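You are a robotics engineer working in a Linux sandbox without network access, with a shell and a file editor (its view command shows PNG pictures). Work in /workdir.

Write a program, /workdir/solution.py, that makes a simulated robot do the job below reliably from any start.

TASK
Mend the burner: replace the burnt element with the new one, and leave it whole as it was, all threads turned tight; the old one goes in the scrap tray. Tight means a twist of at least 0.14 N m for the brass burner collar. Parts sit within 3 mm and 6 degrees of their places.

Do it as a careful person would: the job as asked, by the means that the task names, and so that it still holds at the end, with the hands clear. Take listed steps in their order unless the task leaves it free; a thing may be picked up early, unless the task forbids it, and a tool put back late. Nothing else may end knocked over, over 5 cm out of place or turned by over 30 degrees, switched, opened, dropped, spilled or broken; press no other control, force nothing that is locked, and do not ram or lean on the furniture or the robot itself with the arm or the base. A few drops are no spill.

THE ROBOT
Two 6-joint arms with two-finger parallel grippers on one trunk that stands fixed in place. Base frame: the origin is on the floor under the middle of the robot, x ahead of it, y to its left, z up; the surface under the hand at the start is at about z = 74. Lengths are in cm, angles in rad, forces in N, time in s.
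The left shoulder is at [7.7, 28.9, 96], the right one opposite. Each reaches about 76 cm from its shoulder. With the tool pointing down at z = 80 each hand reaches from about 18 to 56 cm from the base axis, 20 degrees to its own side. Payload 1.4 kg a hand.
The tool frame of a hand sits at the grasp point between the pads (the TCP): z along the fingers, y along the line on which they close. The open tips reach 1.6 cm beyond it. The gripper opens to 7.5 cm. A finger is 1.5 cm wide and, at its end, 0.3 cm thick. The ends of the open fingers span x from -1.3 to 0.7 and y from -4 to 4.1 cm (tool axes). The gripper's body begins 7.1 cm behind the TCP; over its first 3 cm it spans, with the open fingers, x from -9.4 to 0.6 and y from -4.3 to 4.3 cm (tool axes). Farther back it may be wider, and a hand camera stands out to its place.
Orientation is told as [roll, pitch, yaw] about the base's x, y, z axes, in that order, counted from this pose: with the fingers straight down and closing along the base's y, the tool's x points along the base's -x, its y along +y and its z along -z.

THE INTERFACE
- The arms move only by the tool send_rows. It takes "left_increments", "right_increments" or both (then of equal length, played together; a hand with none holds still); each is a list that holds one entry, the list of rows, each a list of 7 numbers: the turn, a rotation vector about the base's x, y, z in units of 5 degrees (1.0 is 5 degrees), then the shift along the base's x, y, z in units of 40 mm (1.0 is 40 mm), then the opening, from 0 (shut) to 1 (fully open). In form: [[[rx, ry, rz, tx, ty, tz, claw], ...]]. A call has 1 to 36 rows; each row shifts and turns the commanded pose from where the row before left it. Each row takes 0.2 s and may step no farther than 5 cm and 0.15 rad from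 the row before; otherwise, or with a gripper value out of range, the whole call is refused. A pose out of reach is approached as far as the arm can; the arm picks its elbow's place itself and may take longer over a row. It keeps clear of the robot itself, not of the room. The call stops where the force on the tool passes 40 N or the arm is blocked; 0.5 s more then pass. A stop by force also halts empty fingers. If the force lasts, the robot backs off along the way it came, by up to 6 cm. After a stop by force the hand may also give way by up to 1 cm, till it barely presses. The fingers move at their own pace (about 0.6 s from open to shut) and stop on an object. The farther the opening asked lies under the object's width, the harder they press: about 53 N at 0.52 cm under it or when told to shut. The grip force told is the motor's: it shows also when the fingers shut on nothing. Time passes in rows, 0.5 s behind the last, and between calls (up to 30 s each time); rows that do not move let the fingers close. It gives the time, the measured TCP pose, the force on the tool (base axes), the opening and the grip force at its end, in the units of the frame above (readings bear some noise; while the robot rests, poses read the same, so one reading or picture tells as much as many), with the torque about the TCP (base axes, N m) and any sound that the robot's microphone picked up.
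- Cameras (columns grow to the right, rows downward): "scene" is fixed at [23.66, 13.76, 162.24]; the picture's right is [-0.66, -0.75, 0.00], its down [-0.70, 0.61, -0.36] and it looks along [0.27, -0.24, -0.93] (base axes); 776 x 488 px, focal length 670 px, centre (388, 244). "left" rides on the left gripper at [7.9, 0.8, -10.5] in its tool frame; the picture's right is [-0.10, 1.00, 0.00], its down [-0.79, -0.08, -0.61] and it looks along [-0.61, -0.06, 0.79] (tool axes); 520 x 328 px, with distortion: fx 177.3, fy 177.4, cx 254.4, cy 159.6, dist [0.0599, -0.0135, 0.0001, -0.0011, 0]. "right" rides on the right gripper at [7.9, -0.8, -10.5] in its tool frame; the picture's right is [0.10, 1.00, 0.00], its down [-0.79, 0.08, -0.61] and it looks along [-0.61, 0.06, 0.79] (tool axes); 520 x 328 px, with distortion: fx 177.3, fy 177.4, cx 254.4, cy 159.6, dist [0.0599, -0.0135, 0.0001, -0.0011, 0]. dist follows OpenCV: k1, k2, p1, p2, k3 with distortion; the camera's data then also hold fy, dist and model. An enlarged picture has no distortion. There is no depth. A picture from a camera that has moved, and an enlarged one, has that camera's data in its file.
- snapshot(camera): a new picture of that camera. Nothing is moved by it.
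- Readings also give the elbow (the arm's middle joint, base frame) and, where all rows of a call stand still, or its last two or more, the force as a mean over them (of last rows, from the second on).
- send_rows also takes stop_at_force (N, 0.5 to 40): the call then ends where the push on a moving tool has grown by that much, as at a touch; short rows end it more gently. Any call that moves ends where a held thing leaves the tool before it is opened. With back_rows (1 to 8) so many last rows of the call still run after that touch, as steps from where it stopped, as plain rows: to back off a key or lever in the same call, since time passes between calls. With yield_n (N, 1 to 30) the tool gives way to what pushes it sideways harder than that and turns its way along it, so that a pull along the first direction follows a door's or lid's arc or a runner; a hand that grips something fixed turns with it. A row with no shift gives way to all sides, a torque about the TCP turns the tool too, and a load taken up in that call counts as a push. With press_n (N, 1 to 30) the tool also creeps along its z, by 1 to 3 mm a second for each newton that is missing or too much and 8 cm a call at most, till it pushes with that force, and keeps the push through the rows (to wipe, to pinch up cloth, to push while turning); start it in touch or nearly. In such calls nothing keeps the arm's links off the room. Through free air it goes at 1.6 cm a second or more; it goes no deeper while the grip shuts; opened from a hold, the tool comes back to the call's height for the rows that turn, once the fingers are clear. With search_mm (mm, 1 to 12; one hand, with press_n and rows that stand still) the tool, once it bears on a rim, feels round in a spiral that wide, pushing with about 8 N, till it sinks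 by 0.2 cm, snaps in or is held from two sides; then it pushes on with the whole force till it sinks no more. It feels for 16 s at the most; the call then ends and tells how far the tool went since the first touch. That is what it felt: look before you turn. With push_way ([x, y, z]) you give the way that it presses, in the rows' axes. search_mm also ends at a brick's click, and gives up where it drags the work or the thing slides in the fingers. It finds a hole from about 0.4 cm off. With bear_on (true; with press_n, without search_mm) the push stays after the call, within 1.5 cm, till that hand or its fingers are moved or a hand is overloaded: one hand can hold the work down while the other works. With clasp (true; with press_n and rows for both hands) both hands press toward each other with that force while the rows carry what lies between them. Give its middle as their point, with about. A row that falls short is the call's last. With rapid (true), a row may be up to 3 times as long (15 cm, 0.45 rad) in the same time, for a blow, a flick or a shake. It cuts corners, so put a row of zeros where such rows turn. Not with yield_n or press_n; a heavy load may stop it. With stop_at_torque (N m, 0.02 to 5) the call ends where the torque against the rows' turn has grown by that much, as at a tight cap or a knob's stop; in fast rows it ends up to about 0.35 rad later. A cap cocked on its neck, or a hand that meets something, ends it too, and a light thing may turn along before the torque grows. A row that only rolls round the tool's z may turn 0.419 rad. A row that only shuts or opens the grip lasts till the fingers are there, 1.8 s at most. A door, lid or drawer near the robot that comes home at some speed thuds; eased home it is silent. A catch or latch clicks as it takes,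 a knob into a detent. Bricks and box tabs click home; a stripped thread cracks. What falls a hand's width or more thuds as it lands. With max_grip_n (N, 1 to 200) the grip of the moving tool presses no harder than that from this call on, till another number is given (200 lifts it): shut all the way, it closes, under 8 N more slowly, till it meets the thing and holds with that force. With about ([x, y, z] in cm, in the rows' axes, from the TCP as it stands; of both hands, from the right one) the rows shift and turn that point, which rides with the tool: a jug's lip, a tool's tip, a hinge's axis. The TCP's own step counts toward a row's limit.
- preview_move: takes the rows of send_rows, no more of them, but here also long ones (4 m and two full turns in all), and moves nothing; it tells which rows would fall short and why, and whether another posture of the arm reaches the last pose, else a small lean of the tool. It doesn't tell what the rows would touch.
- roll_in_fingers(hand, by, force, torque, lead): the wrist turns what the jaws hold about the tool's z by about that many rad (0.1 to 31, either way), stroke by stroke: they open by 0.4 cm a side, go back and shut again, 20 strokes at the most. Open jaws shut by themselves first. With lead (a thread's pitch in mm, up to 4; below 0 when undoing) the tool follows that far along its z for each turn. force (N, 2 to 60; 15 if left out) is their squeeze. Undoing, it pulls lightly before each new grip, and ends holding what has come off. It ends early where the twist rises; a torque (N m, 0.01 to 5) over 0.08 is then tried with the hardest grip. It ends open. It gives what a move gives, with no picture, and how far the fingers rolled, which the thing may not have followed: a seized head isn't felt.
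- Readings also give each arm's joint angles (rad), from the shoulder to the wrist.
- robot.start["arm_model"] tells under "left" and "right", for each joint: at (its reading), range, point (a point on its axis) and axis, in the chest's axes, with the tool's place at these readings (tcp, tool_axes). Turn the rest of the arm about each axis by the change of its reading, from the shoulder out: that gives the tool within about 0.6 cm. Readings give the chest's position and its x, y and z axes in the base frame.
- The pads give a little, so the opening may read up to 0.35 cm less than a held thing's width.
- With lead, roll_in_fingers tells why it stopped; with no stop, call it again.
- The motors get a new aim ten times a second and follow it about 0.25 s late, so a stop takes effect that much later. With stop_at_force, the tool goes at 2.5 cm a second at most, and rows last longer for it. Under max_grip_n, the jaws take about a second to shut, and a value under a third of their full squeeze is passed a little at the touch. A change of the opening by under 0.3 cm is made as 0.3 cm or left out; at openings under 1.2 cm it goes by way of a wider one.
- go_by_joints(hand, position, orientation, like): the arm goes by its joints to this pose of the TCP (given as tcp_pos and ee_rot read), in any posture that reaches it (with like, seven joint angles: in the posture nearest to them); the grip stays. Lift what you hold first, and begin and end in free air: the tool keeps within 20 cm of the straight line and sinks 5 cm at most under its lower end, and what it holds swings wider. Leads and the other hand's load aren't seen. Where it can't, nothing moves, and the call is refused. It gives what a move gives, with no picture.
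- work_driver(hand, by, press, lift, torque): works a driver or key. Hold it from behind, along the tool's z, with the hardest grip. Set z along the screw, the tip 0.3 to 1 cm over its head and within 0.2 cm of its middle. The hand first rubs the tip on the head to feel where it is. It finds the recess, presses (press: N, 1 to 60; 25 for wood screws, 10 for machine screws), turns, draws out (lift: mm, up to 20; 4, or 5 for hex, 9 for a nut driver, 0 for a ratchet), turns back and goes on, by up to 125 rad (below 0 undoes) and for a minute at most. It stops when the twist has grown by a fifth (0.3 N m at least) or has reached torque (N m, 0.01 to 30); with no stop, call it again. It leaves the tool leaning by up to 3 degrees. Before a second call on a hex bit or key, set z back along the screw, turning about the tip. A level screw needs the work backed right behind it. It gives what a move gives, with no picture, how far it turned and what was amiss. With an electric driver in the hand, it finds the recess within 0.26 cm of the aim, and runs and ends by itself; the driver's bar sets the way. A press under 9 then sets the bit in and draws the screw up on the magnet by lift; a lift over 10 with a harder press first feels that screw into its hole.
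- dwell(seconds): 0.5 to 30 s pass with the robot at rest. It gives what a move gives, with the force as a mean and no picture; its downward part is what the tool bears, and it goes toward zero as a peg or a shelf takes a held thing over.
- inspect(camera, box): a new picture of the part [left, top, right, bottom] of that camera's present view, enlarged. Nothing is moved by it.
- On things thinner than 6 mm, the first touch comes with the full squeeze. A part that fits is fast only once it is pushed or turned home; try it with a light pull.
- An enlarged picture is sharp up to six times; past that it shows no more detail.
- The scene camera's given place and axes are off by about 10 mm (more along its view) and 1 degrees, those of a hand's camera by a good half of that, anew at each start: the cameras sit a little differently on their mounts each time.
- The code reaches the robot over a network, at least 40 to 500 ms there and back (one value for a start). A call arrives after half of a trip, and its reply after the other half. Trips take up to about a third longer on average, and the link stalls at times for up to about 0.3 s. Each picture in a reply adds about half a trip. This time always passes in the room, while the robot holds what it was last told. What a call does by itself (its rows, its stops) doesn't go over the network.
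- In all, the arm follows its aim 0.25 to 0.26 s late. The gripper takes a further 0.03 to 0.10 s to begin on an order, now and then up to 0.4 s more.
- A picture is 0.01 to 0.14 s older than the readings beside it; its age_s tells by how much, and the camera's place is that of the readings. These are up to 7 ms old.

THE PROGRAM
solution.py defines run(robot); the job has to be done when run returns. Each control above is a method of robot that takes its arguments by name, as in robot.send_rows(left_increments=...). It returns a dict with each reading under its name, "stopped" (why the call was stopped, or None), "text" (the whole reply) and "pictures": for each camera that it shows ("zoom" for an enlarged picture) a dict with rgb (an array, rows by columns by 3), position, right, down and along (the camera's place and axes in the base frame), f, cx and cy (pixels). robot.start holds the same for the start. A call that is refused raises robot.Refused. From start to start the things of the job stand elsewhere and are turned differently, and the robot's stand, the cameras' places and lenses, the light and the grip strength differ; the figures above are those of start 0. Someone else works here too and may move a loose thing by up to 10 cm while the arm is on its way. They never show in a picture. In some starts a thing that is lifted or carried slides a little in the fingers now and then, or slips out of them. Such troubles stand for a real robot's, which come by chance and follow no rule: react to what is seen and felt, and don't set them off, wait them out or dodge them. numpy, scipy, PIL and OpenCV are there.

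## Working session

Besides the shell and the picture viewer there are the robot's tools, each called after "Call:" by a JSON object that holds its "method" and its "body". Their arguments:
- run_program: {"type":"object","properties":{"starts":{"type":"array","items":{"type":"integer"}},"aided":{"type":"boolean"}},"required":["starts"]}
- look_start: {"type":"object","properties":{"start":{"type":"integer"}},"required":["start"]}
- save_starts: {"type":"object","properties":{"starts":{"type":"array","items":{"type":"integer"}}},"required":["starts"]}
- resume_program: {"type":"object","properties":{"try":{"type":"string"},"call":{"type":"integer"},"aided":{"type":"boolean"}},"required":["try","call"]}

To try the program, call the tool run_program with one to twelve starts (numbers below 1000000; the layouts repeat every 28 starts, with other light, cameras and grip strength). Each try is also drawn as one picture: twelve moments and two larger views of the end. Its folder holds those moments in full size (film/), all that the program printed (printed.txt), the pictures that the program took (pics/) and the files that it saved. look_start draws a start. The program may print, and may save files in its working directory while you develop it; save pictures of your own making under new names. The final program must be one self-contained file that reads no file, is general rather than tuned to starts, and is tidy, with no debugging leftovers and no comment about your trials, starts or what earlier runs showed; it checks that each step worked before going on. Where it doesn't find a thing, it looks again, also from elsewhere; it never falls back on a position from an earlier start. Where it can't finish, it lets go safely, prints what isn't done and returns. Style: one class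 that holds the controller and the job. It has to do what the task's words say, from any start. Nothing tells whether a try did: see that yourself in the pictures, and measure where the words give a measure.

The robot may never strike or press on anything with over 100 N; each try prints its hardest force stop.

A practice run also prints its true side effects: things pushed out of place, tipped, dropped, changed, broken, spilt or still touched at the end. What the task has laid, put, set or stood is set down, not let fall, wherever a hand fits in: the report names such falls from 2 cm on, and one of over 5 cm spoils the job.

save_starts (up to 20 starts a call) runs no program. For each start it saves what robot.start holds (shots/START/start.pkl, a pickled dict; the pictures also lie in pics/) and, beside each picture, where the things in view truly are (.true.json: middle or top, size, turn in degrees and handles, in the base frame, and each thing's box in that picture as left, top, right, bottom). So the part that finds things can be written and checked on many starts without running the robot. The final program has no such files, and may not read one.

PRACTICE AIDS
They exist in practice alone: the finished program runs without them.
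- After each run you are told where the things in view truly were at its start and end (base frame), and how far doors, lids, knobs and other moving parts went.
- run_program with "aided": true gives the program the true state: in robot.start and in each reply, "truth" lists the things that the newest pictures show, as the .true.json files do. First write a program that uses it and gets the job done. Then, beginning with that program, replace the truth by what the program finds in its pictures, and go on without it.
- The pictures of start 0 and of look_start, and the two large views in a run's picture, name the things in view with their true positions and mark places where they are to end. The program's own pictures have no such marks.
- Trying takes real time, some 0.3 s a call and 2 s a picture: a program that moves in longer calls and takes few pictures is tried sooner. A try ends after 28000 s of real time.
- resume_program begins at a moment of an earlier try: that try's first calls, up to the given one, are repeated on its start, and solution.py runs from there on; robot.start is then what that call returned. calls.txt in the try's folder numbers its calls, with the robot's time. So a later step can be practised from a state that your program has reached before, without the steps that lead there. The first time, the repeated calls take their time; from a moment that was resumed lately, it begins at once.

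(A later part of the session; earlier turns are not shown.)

View /workdir/view/endA.png

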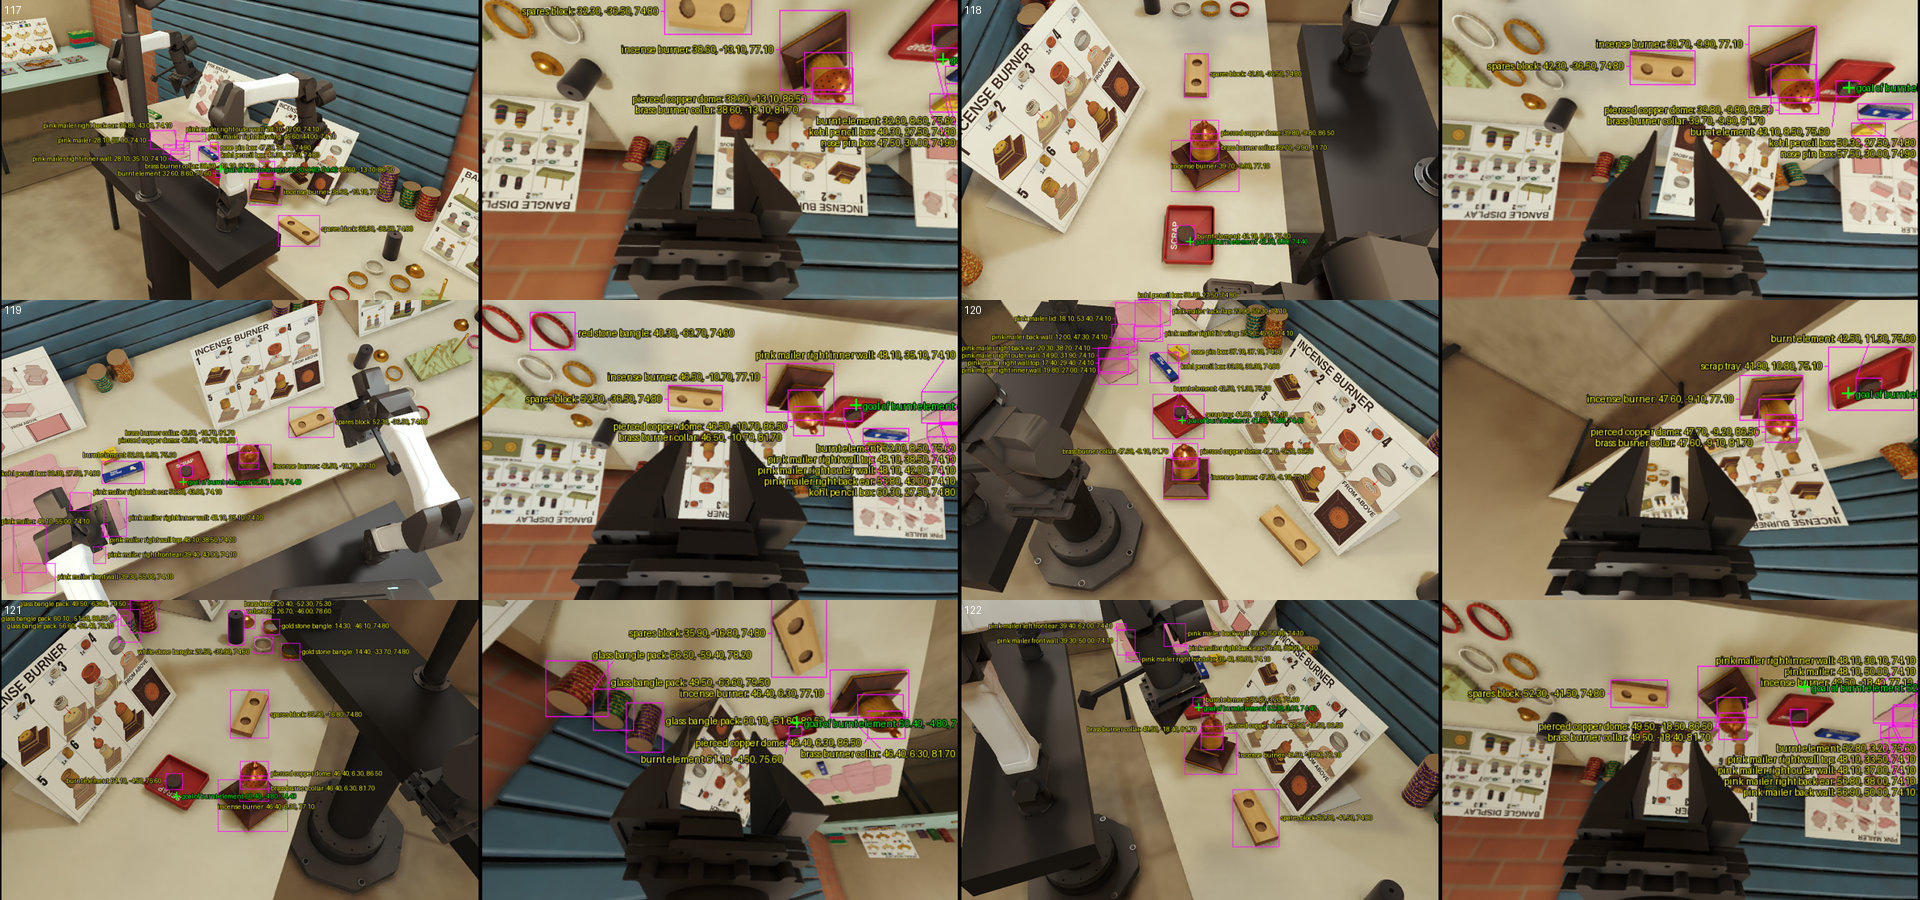

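View /workdir/view/endB.png

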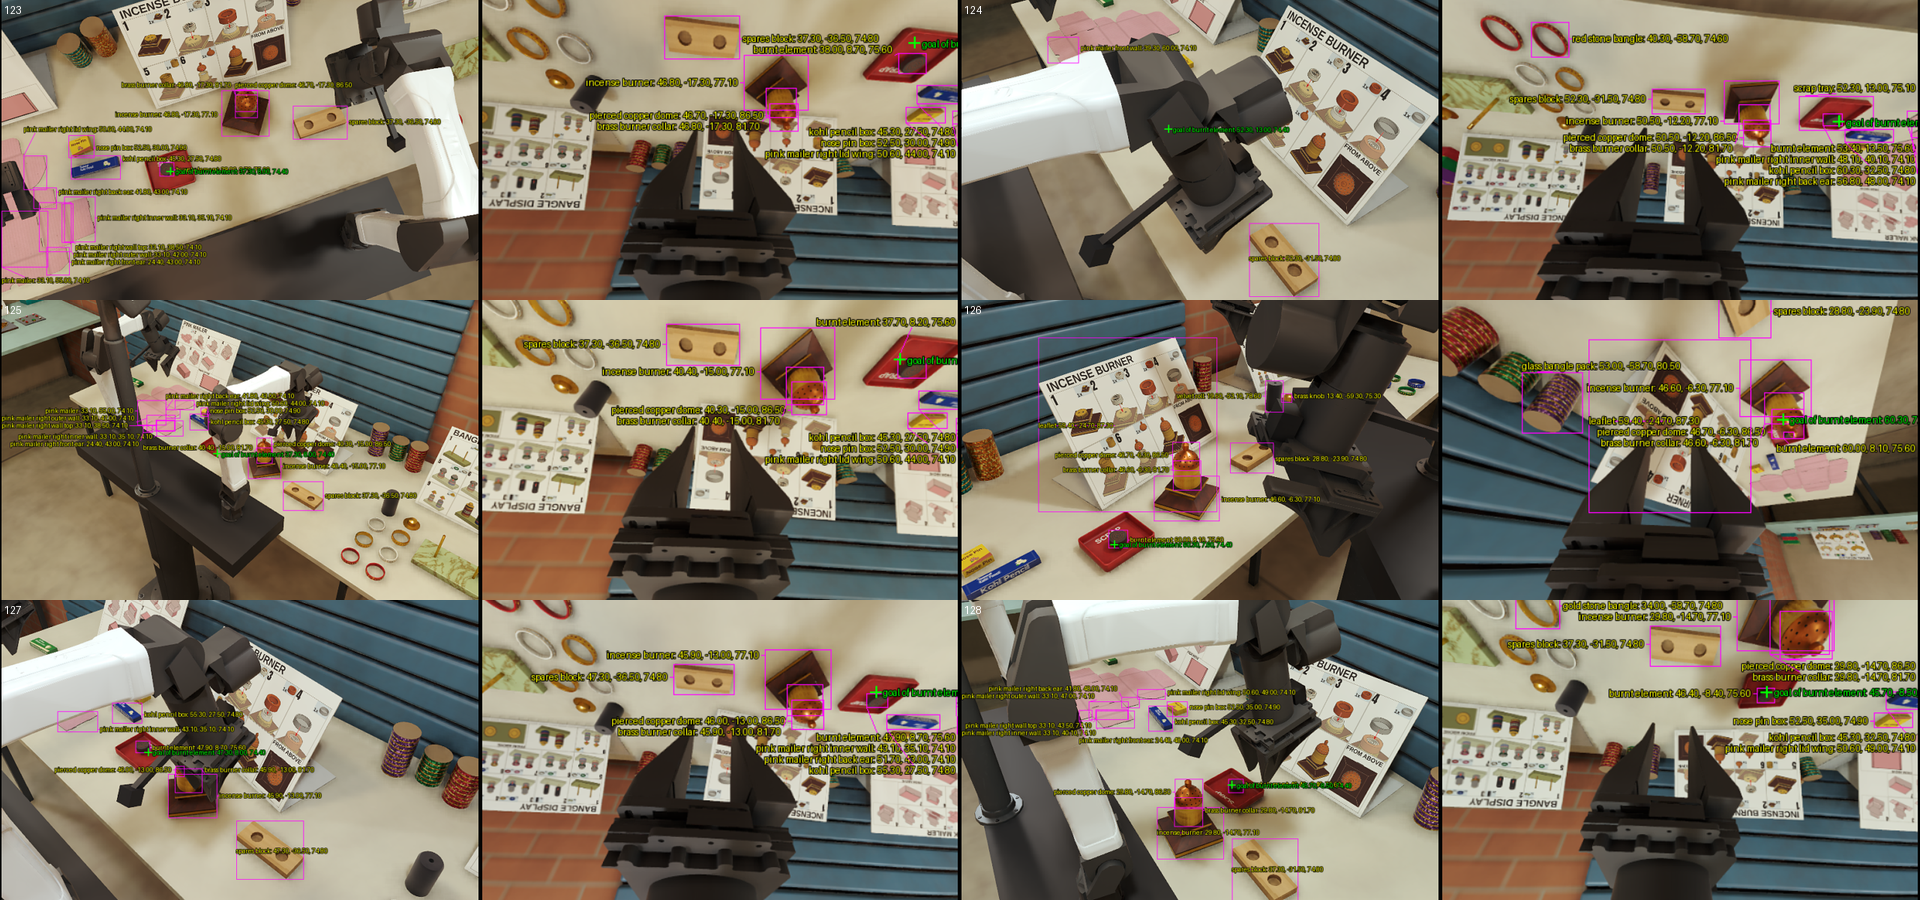

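Call:
{"method": "run_program", "body": {"starts": [129,130,131,132,133,134,135,136,137,138,139,140]}}

```text
start 129: the program ran to its end; ended at 698 s after 437 calls; force stops 0; side effects: none; picture: runs/051_start129/film.png
truly, at the start (base frame, cm): incense burner middle [53.6, -20.0, 77.1], turned -149.0 degrees; new element middle [34.4, -40.2, 75.2], turned 25.0 degrees; pierced copper dome middle [53.6, -20.0, 86.5], turned -149.0 degrees; brass burner collar middle [53.6, -20.0, 81.7], turned -149.0 degrees; scrap tray top [47.3, 8.0, 74.4], turned -90.0 degrees; spares block middle [47.3, -36.5, 74.8], turned -90.0 degrees; scrap tray middle [47.3, 8.0, 75.1], turned -90.0 degrees; pink mailer right inner wall middle [43.1, 35.1, 74.1], turned to 0.0 degrees (shut 90.0, open 0.0); kohl pencil box middle [55.3, 27.5, 74.8], turned -93.0 degrees
truly, at the end (base frame, cm): incense burner middle [53.3, -20.1, 77.1], turned -146.0 degrees; new element middle [53.3, -20.1, 80.4], turned 35.0 degrees; pierced copper dome middle [53.4, -20.1, 86.5], turned -147.0 degrees; brass burner collar middle [53.3, -20.1, 81.7], turned 116.0 degrees; burnt element middle [48.1, 8.3, 75.6], turned -120.0 degrees; scrap tray top [47.3, 8.0, 74.4], turned -90.0 degrees; pink mailer right front ear middle [34.4, 43.0, 74.1], turned to -0.0 degrees (shut 90.0, open 0.0); pink mailer right inner wall middle [43.1, 35.1, 74.1], turned to 0.0 degrees (shut 90.0, open 0.0); pink mailer right wall top middle [43.1, 38.5, 74.1], turned to 0.0 degrees (shut 90.0, open 0.0); pink mailer right outer wall middle [43.1, 42.0, 74.1], turned to -0.0 degrees (shut 90.0, open 0.0); spares block middle [47.3, -36.5, 74.8], turned -90.0 degrees; pink mailer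 front wall middle [34.3, 55.0, 74.1], turned to 0.0 degrees (shut 90.0, open 0.0); pink mailer right back ear middle [51.8, 43.0, 74.1], turned to 0.0 degrees (shut 90.0, open 0.0); kohl pencil box middle [55.3, 27.5, 74.8], turned -93.0 degrees; pink mailer middle [43.1, 55.0, 74.1], turned -90.0 degrees; pink mailer back wall middle [51.9, 55.0, 74.1], turned to -0.0 degrees (shut 90.0, open 0.0)
truly, parts that move: pink mailer right inner wall turns from 90 (shut) to 0 (open) degrees: 0 at the start, 0 to 0 on the way, 0 at the end; pink mailer right front ear turns from 90 (shut) to 0 (open) degrees: -0 at the start, -0 to -0 on the way, -0 at the end; pink mailer right wall top turns from 90 (shut) to 0 (open) degrees: 0 at the start, 0 to 0 on the way, 0 at the end; pink mailer right outer wall turns from 90 (shut) to 0 (open) degrees: -0 at the start, -0 to -0 on the way, -0 at the end; pink mailer front wall turns from 90 (shut) to 0 (open) degrees: 0 at the start, 0 to 0 on the way, 0 at the end; pink mailer right back ear turns from 90 (shut) to 0 (open) degrees: 0 at the start, 0 to 0 on the way, 0 at the end; pink mailer back wall turns from 90 (shut) to 0 (open) degrees: -0 at the start, -0 to -0 on the way, -0 at the end
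Trying again: the collar slipped out of the fingers.
The burner is mended. Its collar bore a twist of 0.46 N m.

start 130: the program ran to its end; ended at 743 s after 458 calls; force stops 0; side effects: none; picture: runs/051_start130/film.png
truly, at the start (base frame, cm): incense burner middle [49.8, 7.8, 77.1], turned -84.0 degrees; new element middle [33.3, 4.6, 75.2], turned -74.0 degrees; pierced copper dome middle [49.8, 7.8, 86.5], turned -84.0 degrees; brass burner collar middle [49.8, 7.8, 81.7], turned -84.0 degrees; scrap tray top [47.3, 23.0, 74.4], turned -90.0 degrees; scrap tray middle [47.3, 23.0, 75.1], turned -90.0 degrees; spares block middle [47.3, -21.5, 74.8], turned -90.0 degrees; pink mailer right inner wall middle [43.1, 50.1, 74.1], turned to 0.0 degrees (shut 90.0, open 0.0); kohl pencil box middle [55.3, 42.5, 74.8], turned -93.0 degrees; pink mailer right wall top middle [43.1, 53.5, 74.1], turned to 0.0 degrees (shut 90.0, open 0.0); pink mailer right front ear middle [34.4, 58.0, 74.1], turned to -0.0 degrees (shut 90.0, open 0.0); pink mailer right outer wall middle [43.1, 57.0, 74.1], turned to -0.0 degrees (shut 90.0, open 0.0); nose pin box middle [62.5, 45.0, 74.9], turned -86.0 degrees
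truly, at the end (base frame, cm): incense burner middle [49.7, 7.7, 77.1], turned -83.0 degrees; new element middle [49.7, 7.7, 80.4], turned -83.0 degrees; pierced copper dome middle [49.7, 7.8, 86.5], turned -86.0 degrees; brass burner collar middle [49.7, 7.7, 81.7], turned 51.0 degrees; burnt element middle [48.1, 22.8, 75.6], turned -61.0 degrees; scrap tray top [47.3, 23.0, 74.4], turned -90.0 degrees; red stone bangle middle [35.3, -48.7, 74.6], turned 90.0 degrees; gold stone bangle middle [44.0, -48.7, 74.8], turned 90.0 degrees; spares block middle [47.3, -21.5, 74.8], turned -90.0 degrees; scrap tray middle [47.3, 23.0, 75.1], turned -90.0 degrees; pink mailer right inner wall middle [43.1, 50.1, 74.1], turned to 0.0 degrees (shut 90.0, open 0.0); pink mailer right wall top middle [43.1, 53.5, 74.1], turned to 0.0 degrees (shut 90.0, open 0.0); red stone bangle middle [35.3, -57.5, 74.6], turned 90.0 degrees; white stone bangle middle [52.7, -48.7, 74.6], turned 90.0 degrees; pink mailer right front ear middle [34.4, 58.0, 74.1], turned to -0.0 degrees (shut 90.0, open 0.0); kohl pencil box middle [55.3, 42.5, 74.8], turned -93.0 degrees
truly, parts that move: pink mailer right inner wall turns from 90 (shut) to 0 (open) degrees: 0 at the start, 0 to 0 on the way, 0 at the end; pink mailer right wall top turns from 90 (shut) to 0 (open) degrees: 0 at the start, 0 to 0 on the way, 0 at the end; pink mailer right front ear turns from 90 (shut) to 0 (open) degrees: -0 at the start, -0 to -0 on the way, -0 at the end; pink mailer right outer wall turns from 90 (shut) to 0 (open) degrees: -0 at the start, -0 to -0 on the way, -0 at the end; pink mailer right back ear turns from 90 (shut) to 0 (open) degrees: 0 at the start, 0 to 0 on the way, 0 at the end
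The burner is mended. Its collar bore a twist of 0.50 N m.

start 131: the program ran to its end; ended at 742 s after 427 calls; force stops 0; side effects: none; picture: runs/051_start131/film.png
truly, at the start (base frame, cm): incense burner middle [41.7, -20.4, 77.1], turned -109.0 degrees; new element middle [29.0, -46.5, 75.2], turned 115.0 degrees; pierced copper dome middle [41.7, -20.4, 86.5], turned -109.0 degrees; brass burner collar middle [41.7, -20.4, 81.7], turned -109.0 degrees; scrap tray top [37.3, 8.0, 74.4], turned -90.0 degrees; scrap tray middle [37.3, 8.0, 75.1], turned -90.0 degrees; spares block middle [37.3, -36.5, 74.8], turned -90.0 degrees; leaflet middle [62.3, -18.5, 87.3], turned -85.0 degrees; kohl pencil box middle [45.3, 27.5, 74.8], turned -93.0 degrees; pink mailer right inner wall middle [33.1, 35.1, 74.1], turned to 0.0 degrees (shut 90.0, open 0.0)
truly, at the end (base frame, cm): incense burner middle [41.6, -20.5, 77.1], turned -109.0 degrees; new element middle [41.6, -20.5, 80.4], turned -108.0 degrees; pierced copper dome middle [41.7, -20.4, 86.5], turned -110.0 degrees; brass burner collar middle [41.6, -20.5, 81.7], turned 160.0 degrees; burnt element middle [38.1, 8.6, 75.6], turned -75.0 degrees; scrap tray top [37.3, 8.0, 74.4], turned -90.0 degrees; spares block middle [37.3, -36.5, 74.8], turned -90.0 degrees; pink mailer right inner wall middle [33.1, 35.1, 74.1], turned to 0.0 degrees (shut 90.0, open 0.0); pink mailer right wall top middle [33.1, 38.5, 74.1], turned to 0.0 degrees (shut 90.0, open 0.0); pink mailer right outer wall middle [33.1, 42.0, 74.1], turned to -0.0 degrees (shut 90.0, open 0.0); pink mailer right front ear middle [24.4, 43.0, 74.1], turned to -0.0 degrees (shut 90.0, open 0.0);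 pink mailer right back ear middle [41.8, 43.0, 74.1], turned to 0.0 degrees (shut 90.0, open 0.0); kohl pencil box middle [45.3, 27.5, 74.8], turned -93.0 degrees; nose pin box middle [52.5, 30.0, 74.9], turned -86.0 degrees; pink mailer middle [33.1, 55.0, 74.1], turned -90.0 degrees; pink mailer right lid wing middle [50.6, 44.0, 74.1], turned to 0.0 degrees (shut 90.0, open 0.0)
truly, parts that move: pink mailer right inner wall turns from 90 (shut) to 0 (open) degrees: 0 at the start, 0 to 0 on the way, 0 at the end; pink mailer right wall top turns from 90 (shut) to 0 (open) degrees: 0 at the start, 0 to 0 on the way, 0 at the end; pink mailer right outer wall turns from 90 (shut) to 0 (open) degrees: -0 at the start, -0 to -0 on the way, -0 at the end; pink mailer right front ear turns from 90 (shut) to 0 (open) degrees: -0 at the start, -0 to -0 on the way, -0 at the end; pink mailer right back ear turns from 90 (shut) to 0 (open) degrees: 0 at the start, 0 to 0 on the way, 0 at the end; pink mailer right lid wing turns from 90 (shut) to 0 (open) degrees: 0 at the start, 0 to 0 on the way, 0 at the end; pink mailer front wall turns from 90 (shut) to 0 (open) degrees: 0 at the start, 0 to 0 on the way, 0 at the end
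The burner is mended. Its collar bore a twist of 0.36 N m.

start 132: the program ran to its end; ended at 779 s after 484 calls; force stops 0; side effects: none; picture: runs/051_start132/film.png
truly, at the start (base frame, cm): incense burner middle [37.1, 10.4, 77.1], turned -66.0 degrees; new element middle [57.1, 17.9, 75.2], turned 33.0 degrees; pierced copper dome middle [37.1, 10.4, 86.5], turned -66.0 degrees; brass burner collar middle [37.1, 10.4, 81.7], turned -66.0 degrees; scrap tray top [44.3, 27.9, 74.4], turned -176.0 degrees; scrap tray middle [44.3, 27.9, 75.1], turned -176.0 degrees; spares block middle [55.7, 4.1, 74.8], turned -45.0 degrees; leaflet middle [61.6, 43.2, 87.3], turned -47.0 degrees; kohl pencil box middle [16.1, 55.0, 74.8], turned -48.0 degrees; nose pin box middle [19.4, 61.9, 74.9], turned -41.0 degrees
truly, at the end (base frame, cm): incense burner middle [36.9, 10.5, 77.1], turned -65.0 degrees; new element middle [37.0, 10.5, 80.4], turned 115.0 degrees; pierced copper dome middle [37.0, 10.4, 86.5], turned -63.0 degrees; brass burner collar middle [36.9, 10.5, 81.7], turned -167.0 degrees; burnt element middle [45.4, 27.9, 75.6], turned -41.0 degrees; scrap tray top [44.3, 27.9, 74.4], turned -176.0 degrees; scrap tray middle [44.3, 27.9, 75.1], turned -176.0 degrees; leaflet middle [61.6, 43.2, 87.3], turned -47.0 degrees; kohl pencil box middle [16.1, 55.0, 74.8], turned -48.0 degrees; nose pin box middle [19.4, 61.9, 74.9], turned -41.0 degrees
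Trying again: the collar caught on the dish's rim.
The burner is mended. Its collar bore a twist of 0.58 N m.

start 133: the program ran to its end; ended at 698 s after 432 calls; force stops 0; side effects: none; picture: runs/051_start133/film.png
truly, at the start (base frame, cm): incense burner middle [45.4, -8.3, 77.1], turned -10.0 degrees; new element middle [60.2, -4.2, 75.2], turned 75.0 degrees; pierced copper dome middle [45.4, -8.3, 86.5], turned -10.0 degrees; brass burner collar middle [45.4, -8.3, 81.7], turned -10.0 degrees; scrap tray top [34.9, 10.8, 74.4], turned -45.0 degrees; scrap tray middle [34.9, 10.8, 75.1], turned -45.0 degrees; kohl pencil box middle [26.7, 30.3, 74.8], turned -48.0 degrees; pink mailer right inner wall middle [12.7, 27.0, 74.1], turned to 0.0 degrees (shut 90.0, open 0.0); nose pin box middle [30.1, 37.1, 74.9], turned -41.0 degrees; spares block middle [66.3, -20.6, 74.8], turned -45.0 degrees; pink mailer right back ear middle [13.3, 38.7, 74.1], turned to 0.0 degrees (shut 90.0, open 0.0)
truly, at the end (base frame, cm): incense burner middle [45.4, -8.3, 77.1], turned -10.0 degrees; pierced copper dome middle [45.4, -8.2, 86.5], turned -11.0 degrees; brass burner collar middle [45.4, -8.3, 81.7], turned -107.0 degrees; burnt element middle [35.3, 11.5, 75.6], turned 15.0 degrees; scrap tray top [34.9, 10.8, 74.4], turned -45.0 degrees; nose pin box middle [30.1, 37.1, 74.9], turned -41.0 degrees; kohl pencil box middle [26.7, 30.3, 74.8], turned -48.0 degrees; pink mailer right lid wing middle [18.8, 45.6, 74.1], turned to 0.0 degrees (shut 90.0, open 0.0); pink mailer right back ear middle [13.3, 38.7, 74.1], turned to 0.0 degrees (shut 90.0, open 0.0); pink mailer right inner wall middle [12.7, 27.0, 74.1], turned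 to 0.0 degrees (shut 90.0, open 0.0); scrap tray middle [34.9, 10.8, 75.1], turned -45.0 degrees; glass bangle pack middle [53.7, 52.3, 78.2], turned -25.0 degrees; glass bangle pack middle [60.1, 47.4, 79.5], turned -75.0 degrees; pink mailer lid middle [11.0, 53.4, 74.1], turned to -0.0 degrees (shut 90.0, open 0.0); pink mailer tuck flap middle [16.8, 59.3, 74.1], turned to -0.0 degrees (shut 90.0, open 0.0); leaflet middle [28.8, 71.2, 87.3], turned -45.0 degrees
truly, parts that move: pink mailer right inner wall turns from 90 (shut) to 0 (open) degrees: 0 at the start, 0 to 0 on the way, 0 at the end; pink mailer right back ear turns from 90 (shut) to 0 (open) degrees: 0 at the start, 0 to 0 on the way, 0 at the end; pink mailer lid turns from 90 (shut) to 0 (open) degrees: -0 at the start, -0 to -0 on the way, -0 at the end; pink mailer tuck flap turns from 90 (shut) to 0 (open) degrees: -0 at the start, -0 to -0 on the way, -0 at the end; pink mailer right lid wing turns from 90 (shut) to 0 (open) degrees: 0 at the start, 0 to 0 on the way, 0 at the end; pink mailer right wall top turns from 90 (shut) to 0 (open) degrees: 0 at the start, 0 to 0 on the way, 0 at the end; pink mailer right outer wall turns from 90 (shut) to 0 (open) degrees: -0 at the start, -0 to -0 on the way, -0 at the end
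The burner is mended. Its collar bore a twist of 0.54 N m.

start 134: the program ran to its end; ended at 721 s after 431 calls; force stops 0; side effects: none; picture: runs/051_start134/film.png
truly, at the start (base frame, cm): incense burner middle [47.3, -13.1, 77.1], turned -88.0 degrees; new element middle [42.9, -24.0, 75.2], turned -78.0 degrees; pierced copper dome middle [47.3, -13.1, 86.5], turned -88.0 degrees; brass burner collar middle [47.3, -13.1, 81.7], turned -88.0 degrees; scrap tray top [47.3, 8.0, 74.4], turned -90.0 degrees; spares block middle [47.3, -36.5, 74.8], turned -90.0 degrees; scrap tray middle [47.3, 8.0, 75.1], turned -90.0 degrees; pink mailer right inner wall middle [43.1, 35.1, 74.1], turned to 0.0 degrees (shut 90.0, open 0.0); leaflet middle [70.6, -12.4, 87.3], turned -77.0 degrees; kohl pencil box middle [55.3, 27.5, 74.8], turned -93.0 degrees; pink mailer right wall top middle [43.1, 38.5, 74.1], turned to 0.0 degrees (shut 90.0, open 0.0); pink mailer right front ear middle [34.4, 43.0, 74.1], turned to -0.0 degrees (shut 90.0, open 0.0)
truly, at the end (base frame, cm): incense burner middle [47.3, -13.1, 77.1], turned -88.0 degrees; new element middle [47.3, -13.0, 80.4], turned -89.0 degrees; pierced copper dome middle [47.4, -13.0, 86.5], turned -86.0 degrees; brass burner collar middle [47.3, -13.1, 81.7], turned 164.0 degrees; burnt element middle [48.1, 8.9, 75.6], turned -60.0 degrees; scrap tray top [47.3, 8.0, 74.4], turned -90.0 degrees; pink mailer right front ear middle [34.4, 43.0, 74.1], turned to -0.0 degrees (shut 90.0, open 0.0); pink mailer right inner wall middle [43.1, 35.1, 74.1], turned to 0.0 degrees (shut 90.0, open 0.0); pink mailer right wall top middle [43.1, 38.5, 74.1], turned to 0.0 degrees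 (shut 90.0, open 0.0); spares block middle [47.3, -36.5, 74.8], turned -90.0 degrees; pink mailer right outer wall middle [43.1, 42.0, 74.1], turned to -0.0 degrees (shut 90.0, open 0.0); pink mailer front wall middle [34.3, 55.0, 74.1], turned to 0.0 degrees (shut 90.0, open 0.0); pink mailer right back ear middle [51.8, 43.0, 74.1], turned to 0.0 degrees (shut 90.0, open 0.0); kohl pencil box middle [55.3, 27.5, 74.8], turned -93.0 degrees; pink mailer middle [43.1, 55.0, 74.1], turned -90.0 degrees; pink mailer back wall middle [51.9, 55.0, 74.1], turned to -0.0 degrees (shut 90.0, open 0.0)
truly, parts that move: pink mailer right inner wall turns from 90 (shut) to 0 (open) degrees: 0 at the start, 0 to 0 on the way, 0 at the end; pink mailer right wall top turns from 90 (shut) to 0 (open) degrees: 0 at the start, 0 to 0 on the way, 0 at the end; pink mailer right front ear turns from 90 (shut) to 0 (open) degrees: -0 at the start, -0 to -0 on the way, -0 at the end; pink mailer right outer wall turns from 90 (shut) to 0 (open) degrees: -0 at the start, -0 to -0 on the way, -0 at the end; pink mailer front wall turns from 90 (shut) to 0 (open) degrees: 0 at the start, 0 to 0 on the way, 0 at the end; pink mailer right back ear turns from 90 (shut) to 0 (open) degrees: 0 at the start, 0 to 0 on the way, 0 at the end; pink mailer back wall turns from 90 (shut) to 0 (open) degrees: -0 at the start, -0 to -0 on the way, -0 at the end
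The burner is mended. Its collar bore a twist of 0.50 N m.

start 135: the program ran to its end; ended at 678 s after 409 calls; force stops 0; side effects: none; picture: runs/051_start135/film.png
truly, at the start (base frame, cm): incense burner middle [39.2, -15.5, 77.1], turned -31.0 degrees; new element middle [37.1, -27.5, 75.2], turned 69.0 degrees; pierced copper dome middle [39.2, -15.5, 86.5], turned -31.0 degrees; brass burner collar middle [39.2, -15.5, 81.7], turned -31.0 degrees; scrap tray top [42.3, 8.0, 74.4], turned -90.0 degrees; scrap tray middle [42.3, 8.0, 75.1], turned -90.0 degrees; spares block middle [42.3, -36.5, 74.8], turned -90.0 degrees; kohl pencil box middle [50.3, 27.5, 74.8], turned -93.0 degrees; leaflet middle [63.4, -13.8, 87.3], turned -104.0 degrees; pink mailer right inner wall middle [38.1, 35.1, 74.1], turned to 0.0 degrees (shut 90.0, open 0.0); pink mailer right wall top middle [38.1, 38.5, 74.1], turned to 0.0 degrees (shut 90.0, open 0.0)
truly, at the end (base frame, cm): incense burner middle [39.3, -15.7, 77.1], turned -29.0 degrees; new element middle [39.3, -15.7, 80.4], turned 152.0 degrees; pierced copper dome middle [39.3, -15.7, 86.5], turned -28.0 degrees; brass burner collar middle [39.3, -15.7, 81.7], turned -123.0 degrees; burnt element middle [42.9, 8.6, 75.6], turned -15.0 degrees; scrap tray top [42.3, 8.0, 74.4], turned -90.0 degrees; pink mailer right inner wall middle [38.1, 35.1, 74.1], turned to 0.0 degrees (shut 90.0, open 0.0); pink mailer right wall top middle [38.1, 38.5, 74.1], turned to 0.0 degrees (shut 90.0, open 0.0); spares block middle [42.3, -36.5, 74.8], turned -90.0 degrees; pink mailer right front ear middle [29.4, 43.0, 74.1], turned to -0.0 degrees (shut 90.0, open 0.0); pink mailer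 right outer wall middle [38.1, 42.0, 74.1], turned to -0.0 degrees (shut 90.0, open 0.0); pink mailer right back ear middle [46.8, 43.0, 74.1], turned to 0.0 degrees (shut 90.0, open 0.0); kohl pencil box middle [50.3, 27.5, 74.8], turned -93.0 degrees; pink mailer front wall middle [29.3, 55.0, 74.1], turned to 0.0 degrees (shut 90.0, open 0.0); pink mailer middle [38.1, 55.0, 74.1], turned -90.0 degrees; nose pin box middle [57.5, 30.0, 74.9], turned -86.0 degrees
truly, parts that move: pink mailer right inner wall turns from 90 (shut) to 0 (open) degrees: 0 at the start, 0 to 0 on the way, 0 at the end; pink mailer right wall top turns from 90 (shut) to 0 (open) degrees: 0 at the start, 0 to 0 on the way, 0 at the end; pink mailer right front ear turns from 90 (shut) to 0 (open) degrees: -0 at the start, -0 to -0 on the way, -0 at the end; pink mailer right outer wall turns from 90 (shut) to 0 (open) degrees: -0 at the start, -0 to -0 on the way, -0 at the end; pink mailer right back ear turns from 90 (shut) to 0 (open) degrees: 0 at the start, 0 to 0 on the way, 0 at the end; pink mailer front wall turns from 90 (shut) to 0 (open) degrees: 0 at the start, 0 to 0 on the way, 0 at the end; pink mailer right lid wing turns from 90 (shut) to 0 (open) degrees: 0 at the start, 0 to 0 on the way, 0 at the end
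The burner is mended. Its collar bore a twist of 0.52 N m.

start 136: the program ran to its end; ended at 661 s after 403 calls; force stops 0; side effects: none; picture: runs/051_start136/film.png
truly, at the start (base frame, cm): incense burner middle [33.1, -15.2, 77.1], turned -90.0 degrees; new element middle [45.9, -40.2, 75.2], turned 99.0 degrees; pierced copper dome middle [33.1, -15.2, 86.5], turned -90.0 degrees; brass burner collar middle [33.1, -15.2, 81.7], turned -90.0 degrees; scrap tray top [34.6, -0.4, 74.4], turned 103.0 degrees; scrap tray middle [34.6, -0.4, 75.1], turned 103.0 degrees; spares block middle [37.3, -31.5, 74.8], turned -90.0 degrees; leaflet middle [57.5, -2.1, 87.3], turned -77.0 degrees; red stone bangle middle [25.3, -58.7, 74.6], turned 90.0 degrees; gold stone bangle middle [34.0, -58.7, 74.8], turned 90.0 degrees; kohl pencil box middle [45.3, 32.5, 74.8], turned -93.0 degrees; white stone bangle middle [42.7, -58.7, 74.6], turned 90.0 degrees
truly, at the end (base frame, cm): incense burner middle [33.0, -15.2, 77.1], turned -90.0 degrees; new element middle [33.0, -15.2, 80.4], turned 90.0 degrees; pierced copper dome middle [33.1, -15.2, 86.5], turned -90.0 degrees; brass burner collar middle [33.0, -15.2, 81.7], turned 172.0 degrees; burnt element middle [35.4, -0.1, 75.6], turned -92.0 degrees; scrap tray top [34.6, -0.4, 74.4], turned 103.0 degrees; spares block middle [37.3, -31.5, 74.8], turned -90.0 degrees; pink mailer right inner wall middle [33.1, 40.1, 74.1], turned to 0.0 degrees (shut 90.0, open 0.0); pink mailer right wall top middle [33.1, 43.5, 74.1], turned to 0.0 degrees (shut 90.0, open 0.0); kohl pencil box middle [45.3, 32.5, 74.8], turned -93.0 degrees; pink mailer right outer wall middle [33.1,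 47.0, 74.1], turned to -0.0 degrees (shut 90.0, open 0.0); pink mailer right front ear middle [24.4, 48.0, 74.1], turned to -0.0 degrees (shut 90.0, open 0.0); pink mailer right back ear middle [41.8, 48.0, 74.1], turned to 0.0 degrees (shut 90.0, open 0.0); nose pin box middle [52.5, 35.0, 74.9], turned -86.0 degrees; pink mailer right lid wing middle [50.6, 49.0, 74.1], turned to 0.0 degrees (shut 90.0, open 0.0); gold stone bangle middle [34.0, -58.7, 74.8], turned 90.0 degrees
truly, parts that move: pink mailer right inner wall turns from 90 (shut) to 0 (open) degrees: 0 at the start, 0 to 0 on the way, 0 at the end; pink mailer right wall top turns from 90 (shut) to 0 (open) degrees: 0 at the start, 0 to 0 on the way, 0 at the end; pink mailer right outer wall turns from 90 (shut) to 0 (open) degrees: -0 at the start, -0 to -0 on the way, -0 at the end; pink mailer right front ear turns from 90 (shut) to 0 (open) degrees: -0 at the start, -0 to -0 on the way, -0 at the end; pink mailer right back ear turns from 90 (shut) to 0 (open) degrees: 0 at the start, 0 to 0 on the way, 0 at the end; pink mailer right lid wing turns from 90 (shut) to 0 (open) degrees: 0 at the start, 0 to 0 on the way, 0 at the end
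The burner is mended. Its collar bore a twist of 0.47 N m.

start 137: the program ran to its end; ended at 734 s after 422 calls; force stops 0; side effects: none; picture: runs/051_start137/film.png
truly, at the start (base frame, cm): incense burner middle [45.5, -10.2, 77.1], turned -53.0 degrees; new element middle [37.7, -49.1, 75.2], turned -48.0 degrees; pierced copper dome middle [45.5, -10.2, 86.5], turned -53.0 degrees; brass burner collar middle [45.5, -10.2, 81.7], turned -53.0 degrees; scrap tray top [47.3, 8.0, 74.4], turned -90.0 degrees; spares block middle [47.3, -36.5, 74.8], turned -90.0 degrees; scrap tray middle [47.3, 8.0, 75.1], turned -90.0 degrees; pink mailer right inner wall middle [43.1, 35.1, 74.1], turned to 0.0 degrees (shut 90.0, open 0.0); leaflet middle [71.3, -24.3, 87.3], turned -87.0 degrees; pink mailer right wall top middle [43.1, 38.5, 74.1], turned to 0.0 degrees (shut 90.0, open 0.0); kohl pencil box middle [55.3, 27.5, 74.8], turned -93.0 degrees
truly, at the end (base frame, cm): incense burner middle [45.5, -10.5, 77.1], turned -55.0 degrees; new element middle [45.5, -10.5, 80.4], turned -55.0 degrees; pierced copper dome middle [45.5, -10.5, 86.5], turned -55.0 degrees; brass burner collar middle [45.5, -10.5, 81.7], turned -149.0 degrees; burnt element middle [48.2, 8.5, 75.6], turned -75.0 degrees; scrap tray top [47.3, 8.0, 74.4], turned -90.0 degrees; pink mailer right front ear middle [34.4, 43.0, 74.1], turned to -0.0 degrees (shut 90.0, open 0.0); pink mailer right inner wall middle [43.1, 35.1, 74.1], turned to 0.0 degrees (shut 90.0, open 0.0); pink mailer right wall top middle [43.1, 38.5, 74.1], turned to 0.0 degrees (shut 90.0, open 0.0); pink mailer right outer wall middle [43.1, 42.0, 74.1], turned to -0.0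 degrees (shut 90.0, open 0.0); spares block middle [47.3, -36.5, 74.8], turned -90.0 degrees; pink mailer front wall middle [34.3, 55.0, 74.1], turned to 0.0 degrees (shut 90.0, open 0.0); pink mailer right back ear middle [51.8, 43.0, 74.1], turned to 0.0 degrees (shut 90.0, open 0.0); kohl pencil box middle [55.3, 27.5, 74.8], turned -93.0 degrees; pink mailer middle [43.1, 55.0, 74.1], turned -90.0 degrees; scrap tray middle [47.3, 8.0, 75.1], turned -90.0 degrees
truly, parts that move: pink mailer right inner wall turns from 90 (shut) to 0 (open) degrees: 0 at the start, 0 to 0 on the way, 0 at the end; pink mailer right wall top turns from 90 (shut) to 0 (open) degrees: 0 at the start, 0 to 0 on the way, 0 at the end; pink mailer right front ear turns from 90 (shut) to 0 (open) degrees: -0 at the start, -0 to -0 on the way, -0 at the end; pink mailer right outer wall turns from 90 (shut) to 0 (open) degrees: -0 at the start, -0 to -0 on the way, -0 at the end; pink mailer front wall turns from 90 (shut) to 0 (open) degrees: 0 at the start, 0 to 0 on the way, 0 at the end; pink mailer right back ear turns from 90 (shut) to 0 (open) degrees: 0 at the start, 0 to 0 on the way, 0 at the end; pink mailer back wall turns from 90 (shut) to 0 (open) degrees: -0 at the start, -0 to -0 on the way, -0 at the end; pink mailer right lid wing turns from 90 (shut) to 0 (open) degrees: 0 at the start, 0 to 0 on the way, 0 at the end
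The burner is mended. Its collar bore a twist of 0.40 N m.

start 138: the program ran to its end; ended at 779 s after 444 calls; force stops 0; side effects: none; picture: runs/051_start138/film.png
truly, at the start (base frame, cm): incense burner middle [48.5, -14.1, 77.1], turned -41.0 degrees; new element middle [60.3, -34.2, 75.2], turned -106.0 degrees; pierced copper dome middle [48.5, -14.1, 86.5], turned -41.0 degrees; brass burner collar middle [48.5, -14.1, 81.7], turned -41.0 degrees; scrap tray top [52.3, 13.0, 74.4], turned -90.0 degrees; scrap tray middle [52.3, 13.0, 75.1], turned -90.0 degrees; spares block middle [52.3, -31.5, 74.8], turned -90.0 degrees
truly, at the end (base frame, cm): incense burner middle [48.5, -14.2, 77.1], turned -42.0 degrees; new element middle [48.6, -14.2, 80.4], turned -42.0 degrees; pierced copper dome middle [48.6, -14.2, 86.5], turned -42.0 degrees; brass burner collar middle [48.5, -14.2, 81.7], turned -138.0 degrees; burnt element middle [53.0, 13.4, 75.6], turned 0.0 degrees; scrap tray top [52.3, 13.0, 74.4], turned -90.0 degrees; pink mailer right front ear middle [39.4, 48.0, 74.1], turned to -0.0 degrees (shut 90.0, open 0.0); pink mailer right inner wall middle [48.1, 40.1, 74.1], turned to 0.0 degrees (shut 90.0, open 0.0); spares block middle [52.3, -31.5, 74.8], turned -90.0 degrees; pink mailer right wall top middle [48.1, 43.5, 74.1], turned to 0.0 degrees (shut 90.0, open 0.0); pink mailer right outer wall middle [48.1, 47.0, 74.1], turned to -0.0 degrees (shut 90.0, open 0.0); red stone bangle middle [40.3, -58.7, 74.6], turned 90.0 degrees; pink mailer front wall middle [39.3, 60.0, 74.1], turned to 0.0 degrees (shut 90.0, open 0.0); kohl pencil box middle [60.3, 32.5, 74.8], turned -93.0 degrees;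 scrap tray middle [52.3, 13.0, 75.1], turned -90.0 degrees; pink mailer right back ear middle [56.7, 48.0, 74.1], turned to 0.0 degrees (shut 90.0, open 0.0)
truly, parts that move: pink mailer right front ear turns from 90 (shut) to 0 (open) degrees: -0 at the start, -0 to -0 on the way, -0 at the end; pink mailer right inner wall turns from 90 (shut) to 0 (open) degrees: 0 at the start, 0 to 0 on the way, 0 at the end; pink mailer right wall top turns from 90 (shut) to 0 (open) degrees: 0 at the start, 0 to 0 on the way, 0 at the end; pink mailer right outer wall turns from 90 (shut) to 0 (open) degrees: -0 at the start, -0 to -0 on the way, -0 at the end; pink mailer front wall turns from 90 (shut) to 0 (open) degrees: 0 at the start, 0 to 0 on the way, 0 at the end; pink mailer right back ear turns from 90 (shut) to 0 (open) degrees: 0 at the start, 0 to 0 on the way, 0 at the end; pink mailer right lid wing turns from 90 (shut) to 0 (open) degrees: 0 at the start, 0 to 0 on the way, 0 at the end
The burner is mended. Its collar bore a twist of 0.48 N m.

start 139: the program ran to its end; ended at 795 s after 429 calls; force stops 0; side effects: none; picture: runs/051_start139/film.png
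truly, at the start (base frame, cm): incense burner middle [39.3, -8.7, 77.1], turned -67.0 degrees; new element middle [51.4, -18.3, 75.2], turned -171.0 degrees; pierced copper dome middle [39.3, -8.7, 86.5], turned -67.0 degrees; brass burner collar middle [39.3, -8.7, 81.7], turned -67.0 degrees; scrap tray top [42.3, 8.0, 74.4], turned -90.0 degrees; scrap tray middle [42.3, 8.0, 75.1], turned -90.0 degrees; spares block middle [42.3, -36.5, 74.8], turned -90.0 degrees; leaflet middle [66.4, -12.1, 87.3], turned -85.0 degrees; kohl pencil box middle [50.3, 27.5, 74.8], turned -93.0 degrees; pink mailer right inner wall middle [38.1, 35.1, 74.1], turned to 0.0 degrees (shut 90.0, open 0.0); pink mailer right wall top middle [38.1, 38.5, 74.1], turned to 0.0 degrees (shut 90.0, open 0.0)
truly, at the end (base frame, cm): incense burner middle [39.3, -8.7, 77.1], turned -66.0 degrees; pierced copper dome middle [39.4, -8.7, 86.5], turned -67.0 degrees; brass burner collar middle [39.3, -8.7, 81.7], turned -163.0 degrees; burnt element middle [42.7, 8.6, 75.6], turned -45.0 degrees; scrap tray top [42.3, 8.0, 74.4], turned -90.0 degrees; pink mailer right inner wall middle [38.1, 35.1, 74.1], turned to 0.0 degrees (shut 90.0, open 0.0); pink mailer right wall top middle [38.1, 38.5, 74.1], turned to 0.0 degrees (shut 90.0, open 0.0); spares block middle [42.3, -36.5, 74.8], turned -90.0 degrees; pink mailer right front ear middle [29.4, 43.0, 74.1], turned to -0.0 degrees (shut 90.0, open 0.0); pink mailer right outer wall middle [38.1, 42.0, 74.1], turned to -0.0 degrees (shut 90.0, open 0.0); pink mailer right back ear middle [46.8, 43.0, 74.1], turned to 0.0 degrees (shut 90.0, open 0.0); kohl pencil box middle [50.3, 27.5, 74.8], turned -93.0 degrees; pink mailer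 front wall middle [29.3, 55.0, 74.1], turned to 0.0 degrees (shut 90.0, open 0.0); pink mailer middle [38.1, 55.0, 74.1], turned -90.0 degrees; nose pin box middle [57.5, 30.0, 74.9], turned -86.0 degrees; pink mailer right lid wing middle [55.6, 44.0, 74.1], turned to 0.0 degrees (shut 90.0, open 0.0)
truly, parts that move: pink mailer right inner wall turns from 90 (shut) to 0 (open) degrees: 0 at the start, 0 to 0 on the way, 0 at the end; pink mailer right wall top turns from 90 (shut) to 0 (open) degrees: 0 at the start, 0 to 0 on the way, 0 at the end; pink mailer right front ear turns from 90 (shut) to 0 (open) degrees: -0 at the start, -0 to -0 on the way, -0 at the end; pink mailer right outer wall turns from 90 (shut) to 0 (open) degrees: -0 at the start, -0 to -0 on the way, -0 at the end; pink mailer right back ear turns from 90 (shut) to 0 (open) degrees: 0 at the start, 0 to 0 on the way, 0 at the end; pink mailer front wall turns from 90 (shut) to 0 (open) degrees: 0 at the start, 0 to 0 on the way, 0 at the end; pink mailer right lid wing turns from 90 (shut) to 0 (open) degrees: 0 at the start, 0 to 0 on the way, 0 at the end
The burner is mended. Its collar bore a twist of 0.64 N m.

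start 140: the program ran to its end; ended at 727 s after 451 calls; force stops 0; side effects: none; picture: runs/051_start140/film.png
truly, at the start (base frame, cm): incense burner middle [49.1, -8.4, 77.1], turned -122.0 degrees; new element middle [40.7, -18.6, 75.2], turned 61.0 degrees; pierced copper dome middle [49.1, -8.4, 86.5], turned -122.0 degrees; brass burner collar middle [49.1, -8.4, 81.7], turned -122.0 degrees; scrap tray top [60.3, 7.6, 74.4], turned -135.0 degrees; spares block middle [28.8, -23.9, 74.8], turned -135.0 degrees; leaflet middle [68.6, -19.6, 87.3], turned -126.0 degrees; scrap tray middle [60.3, 7.6, 75.1], turned -135.0 degrees; velvet roll middle [19.6, -53.1, 78.6], turned 45.0 degrees
truly, at the end (base frame, cm): incense burner middle [49.1, -8.6, 77.1], turned -124.0 degrees; new element middle [49.1, -8.6, 80.4], turned 56.0 degrees; pierced copper dome middle [49.2, -8.5, 86.5], turned -44.0 degrees; brass burner collar middle [49.1, -8.6, 81.7], turned 160.0 degrees; burnt element middle [61.3, 7.9, 75.6], turned -135.0 degrees; scrap tray top [60.3, 7.6, 74.4], turned -135.0 degrees; spares block middle [28.8, -23.9, 74.8], turned -135.0 degrees; glass bangle pack middle [53.0, -58.7, 80.5], turned 145.0 degrees; leaflet middle [68.6, -19.6, 87.3], turned -126.0 degrees; glass bangle pack middle [49.5, -66.5, 78.2], turned 95.0 degrees
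truly, parts that move: pink mailer right inner wall turns from 90 (shut) to 0 (open) degrees: 0 at the start, 0 to 0 on the way, 0 at the end; pink mailer right wall top turns from 90 (shut) to 0 (open) degrees: 0 at the start, 0 to 0 on the way, 0 at the end; pink mailer right outer wall turns from 90 (shut) to 0 (open) degrees: -0 at the start, -0 to -0 on the way, -0 at the end; pink mailer right back ear turns from 90 (shut) to 0 (open) degrees: 0 at the start, 0 to 0 on the way, 0 at the end; pink mailer right front ear turns from 90 (shut) to 0 (open) degrees: -0 at the start, -0 to -0 on the way, -0 at the end; pink mailer right lid wing turns from 90 (shut) to 0 (open) degrees: 0 at the start, 0 to 0 on the way, 0 at the end
Trying again: the dome slipped out of the fingers.
The burner is mended. Its collar bore a twist of 0.42 N m.
```

```bash
cd /workdir; grep -n "def " solution.py | sed -n 1,200p | awk '{printf "%s ", $0; if (NR%3==0) print ""}' | cut -c1-260 | head -70; echo; grep -n "roll_in_fingers\|stop_at_torque" runs/051_start130/calls.txt | cut -c1-220 | head -40; echo ----; grep -n "roll_in_fingers\|stop_at_torque" runs/051_start131/calls.txt | cut -c1-220 | head -40
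```

```text
28:def element(top, side, coil): 57:def up(z): 151:def rot(vector): 
156:def pose(turn=np.eye(3), place=(0, 0, 0)): 163:def spin(angle): 168:def about(pivot, vector): 
174:def attitude(heading, lean): 179:def square_up(axes): 185:def nudged(frame, step): 
190:def difference(a, b): 196:def alike(a, b, turn, shift): 201:def apply(frame, points): 
205:def carried(frames, points): 210:def twists(axes, pivot): 215:def tilt(frame): 
219:def yaw(frame): 223:def apart(a, b): 228:def title(name): 
232:def extent(name, frame): 239:def middle_of(name, frame): 243:def lying(name, turn): 
249:def clearance(tools, obstacles, hull=HULL): 257:def off_trunk(tools): 263:def resting_poses(name): 
269:    def tilted(tilts): 276:def grip_on(name, heading, lean): 286:def to_pixels(pic, points): 
291:def to_rays(pic, pixels): 296:def sample(image, pixels): 301:def tone(colours): 
306:def in_view(pic, pixels): 314:def profile(shape): 319:def placed(bodies, frame): 
323:def cast(bodies, rays): 357:def outline(shape, frame, spacing): 393:def drawn(pic, points, tangents): 
402:def solid_edges(pic, bodies, others=(), spacing=0.2): 404:    def model(frame): 419:def finger_edges(pic, opening): 
429:    def model(frame): 435:def edge_offsets(pic, pixels, normals, steps, reach): 455:def edge_maps(pic, shrink): 
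472:def matches(pic, guess, model, spread): 497:def refine(pic, frame, guess, model, spread): 519:def fit(pic, guesses, model, spread): 
536:def from_above(pic, image, height=0.0): 544:def edgy(pic): 550:def bare_table(pic, burner): 
559:def disc_mean(cells, radius): 564:def roundness(light, seen, radius): 574:def likeness(pic, name, room): 
588:def peaks_of(score, spacing, least): 600:    def __init__(self, robot): 630:    def call(self, control, **arguments): 
638:    def read(self, name, hand=None): 641:    def reading(self, hand=None): 646:    def shoulder(self, hand=None): 
649:    def bearing(self, point, hand=None): 653:    def chain(self, hand, joints): 665:    def limits(self, hand): 
670:    def solve(self, hand, targets, cm_per_rad=20): 688:    def true_tool(self, joints, reading): 706:    def tool(self): 
709:    def mount(self): 715:    def camera(self): 718:    def as_read(self, targets): 
726:    def slack(self): 731:    def send(self, aims=(), **options): 756:    def push(self, *targets, pace=0.6, shake=0.0, **options): 
774:    def move(self, *targets, pace=2.5, exact=False): 785:    def rise(self, height): 788:    def within_reach(self, tools): 
792:    def fingers(self, width, force=200): 796:    def travel(self, target, exact=False): 817:    def view(self, point, heading=0.0, lean=0.2, back=8, height=26): 
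827:    def withdraw(self): 832:    def use(self, hand): 843:    def forget(self, step): 
852:    def expected(self, what): 863:    def sight(self, pic, what, model, least=0.45): 879:    def assume_burner(self, frame): 
886:    def calibrate(self): 902:    def where(self, name): 907:    def things(self): 
910:    def solids(self, viewpoint, without): 915:    def surface(self, eye, points, without): 921:    def model(self, pic, name): 
928:    def shoot(self, point, half): 939:    def picture(self, box=None): 953:    def measure(self, pic, name, guesses, doubt, axes=np.eye(3)): 
959:    def record(self, name, frame): 967:    def observe(self, name, least=0.5): 987:    def measure_load(self, pic): 
997:    def clay_seen(self, pic, frame): 1006:    def check_guard(self, pic): 1012:    def split_guard(self, kept=None): 
1028:    def observe_burner(self): 1040:    def find_sockets(self, pic): 1049:    def find_pins(self): 
1067:    def lose(self, name): 1073:    def confirm(self, name): 1078:    def spot(self, name, wide, keen=False): 
1105:    def spot_on_burner(self, name): 1120:    def may_be(self, name, frame, pic, slack): 1133:    def accept(self, name, frame, sure): 
1150:    def find(self, name): 1167:    def map_table(self): 1176:    def stack_top(self, without=None): 
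1179:    def obstacles(self, without=None): 1188:    def strain(self, hand, tools): 1198:    def effort(self, hand, tools, name): 
1211:    def exposed(self, tools, points, height, room): 1217:    def awkwardness(self, hand, tools, sideways=False): 1225:    def reluctance(self, hand, point): 
1230:    def grips(self, hand, name): 1253:    def in_the_way(self, name): 1264:    def spots(self, hand, name, shared): 
1279:    def goals(self, hand, name, support, shared): 1295:    def plan_with(self, hand, name, grips, support, slant, shared): 1317:    def plan(self, name, support): 
1333:    def check_hold(self, slipped): 1341:    def approach(self, name, grip): 1360:    def take(self, name, support): 
1391:    def draw_off(self, tool, seated): 1406:    def check_load(self): 1413:    def carrying(self, frame): 
1417:    def lower(self, goal): 1426:    def ease_down(self, goal): 1442:    def wiggle(self, goal): 
1451:    def seen_in_burner(self): 1459:    def seat(self, goal): 1478:    def is_home(self, name, frame): 
1483:    def set_down(self, goal): 1491:    def release(self, support): 1507:    def put(self, support): 
1526:    def is_on(self, name, support): 1536:    def bring(self, name, support): 1550:    def collar_grip(self, heading, lean, hand=None): 
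1555:    def reach_for_collar(self, way): 1573:    def screwed(self, tool, angle, press): 1577:    def stroke(self, turn, press, **options): 
1584:    def swing_back(self, lean, heading): 1600:    def unscrew(self): 1614:    def tighten(self): 
1635:    def twist_home(self, span): 1651:    def survey(self): 1659:    def back_off(self): 
1668:    def to_do(self): 1676:    def next_step(self): 1685:    def work(self): 
1702:    def let_go(self): 1717:    def mend(self): 1729:def run(robot): 

----
```

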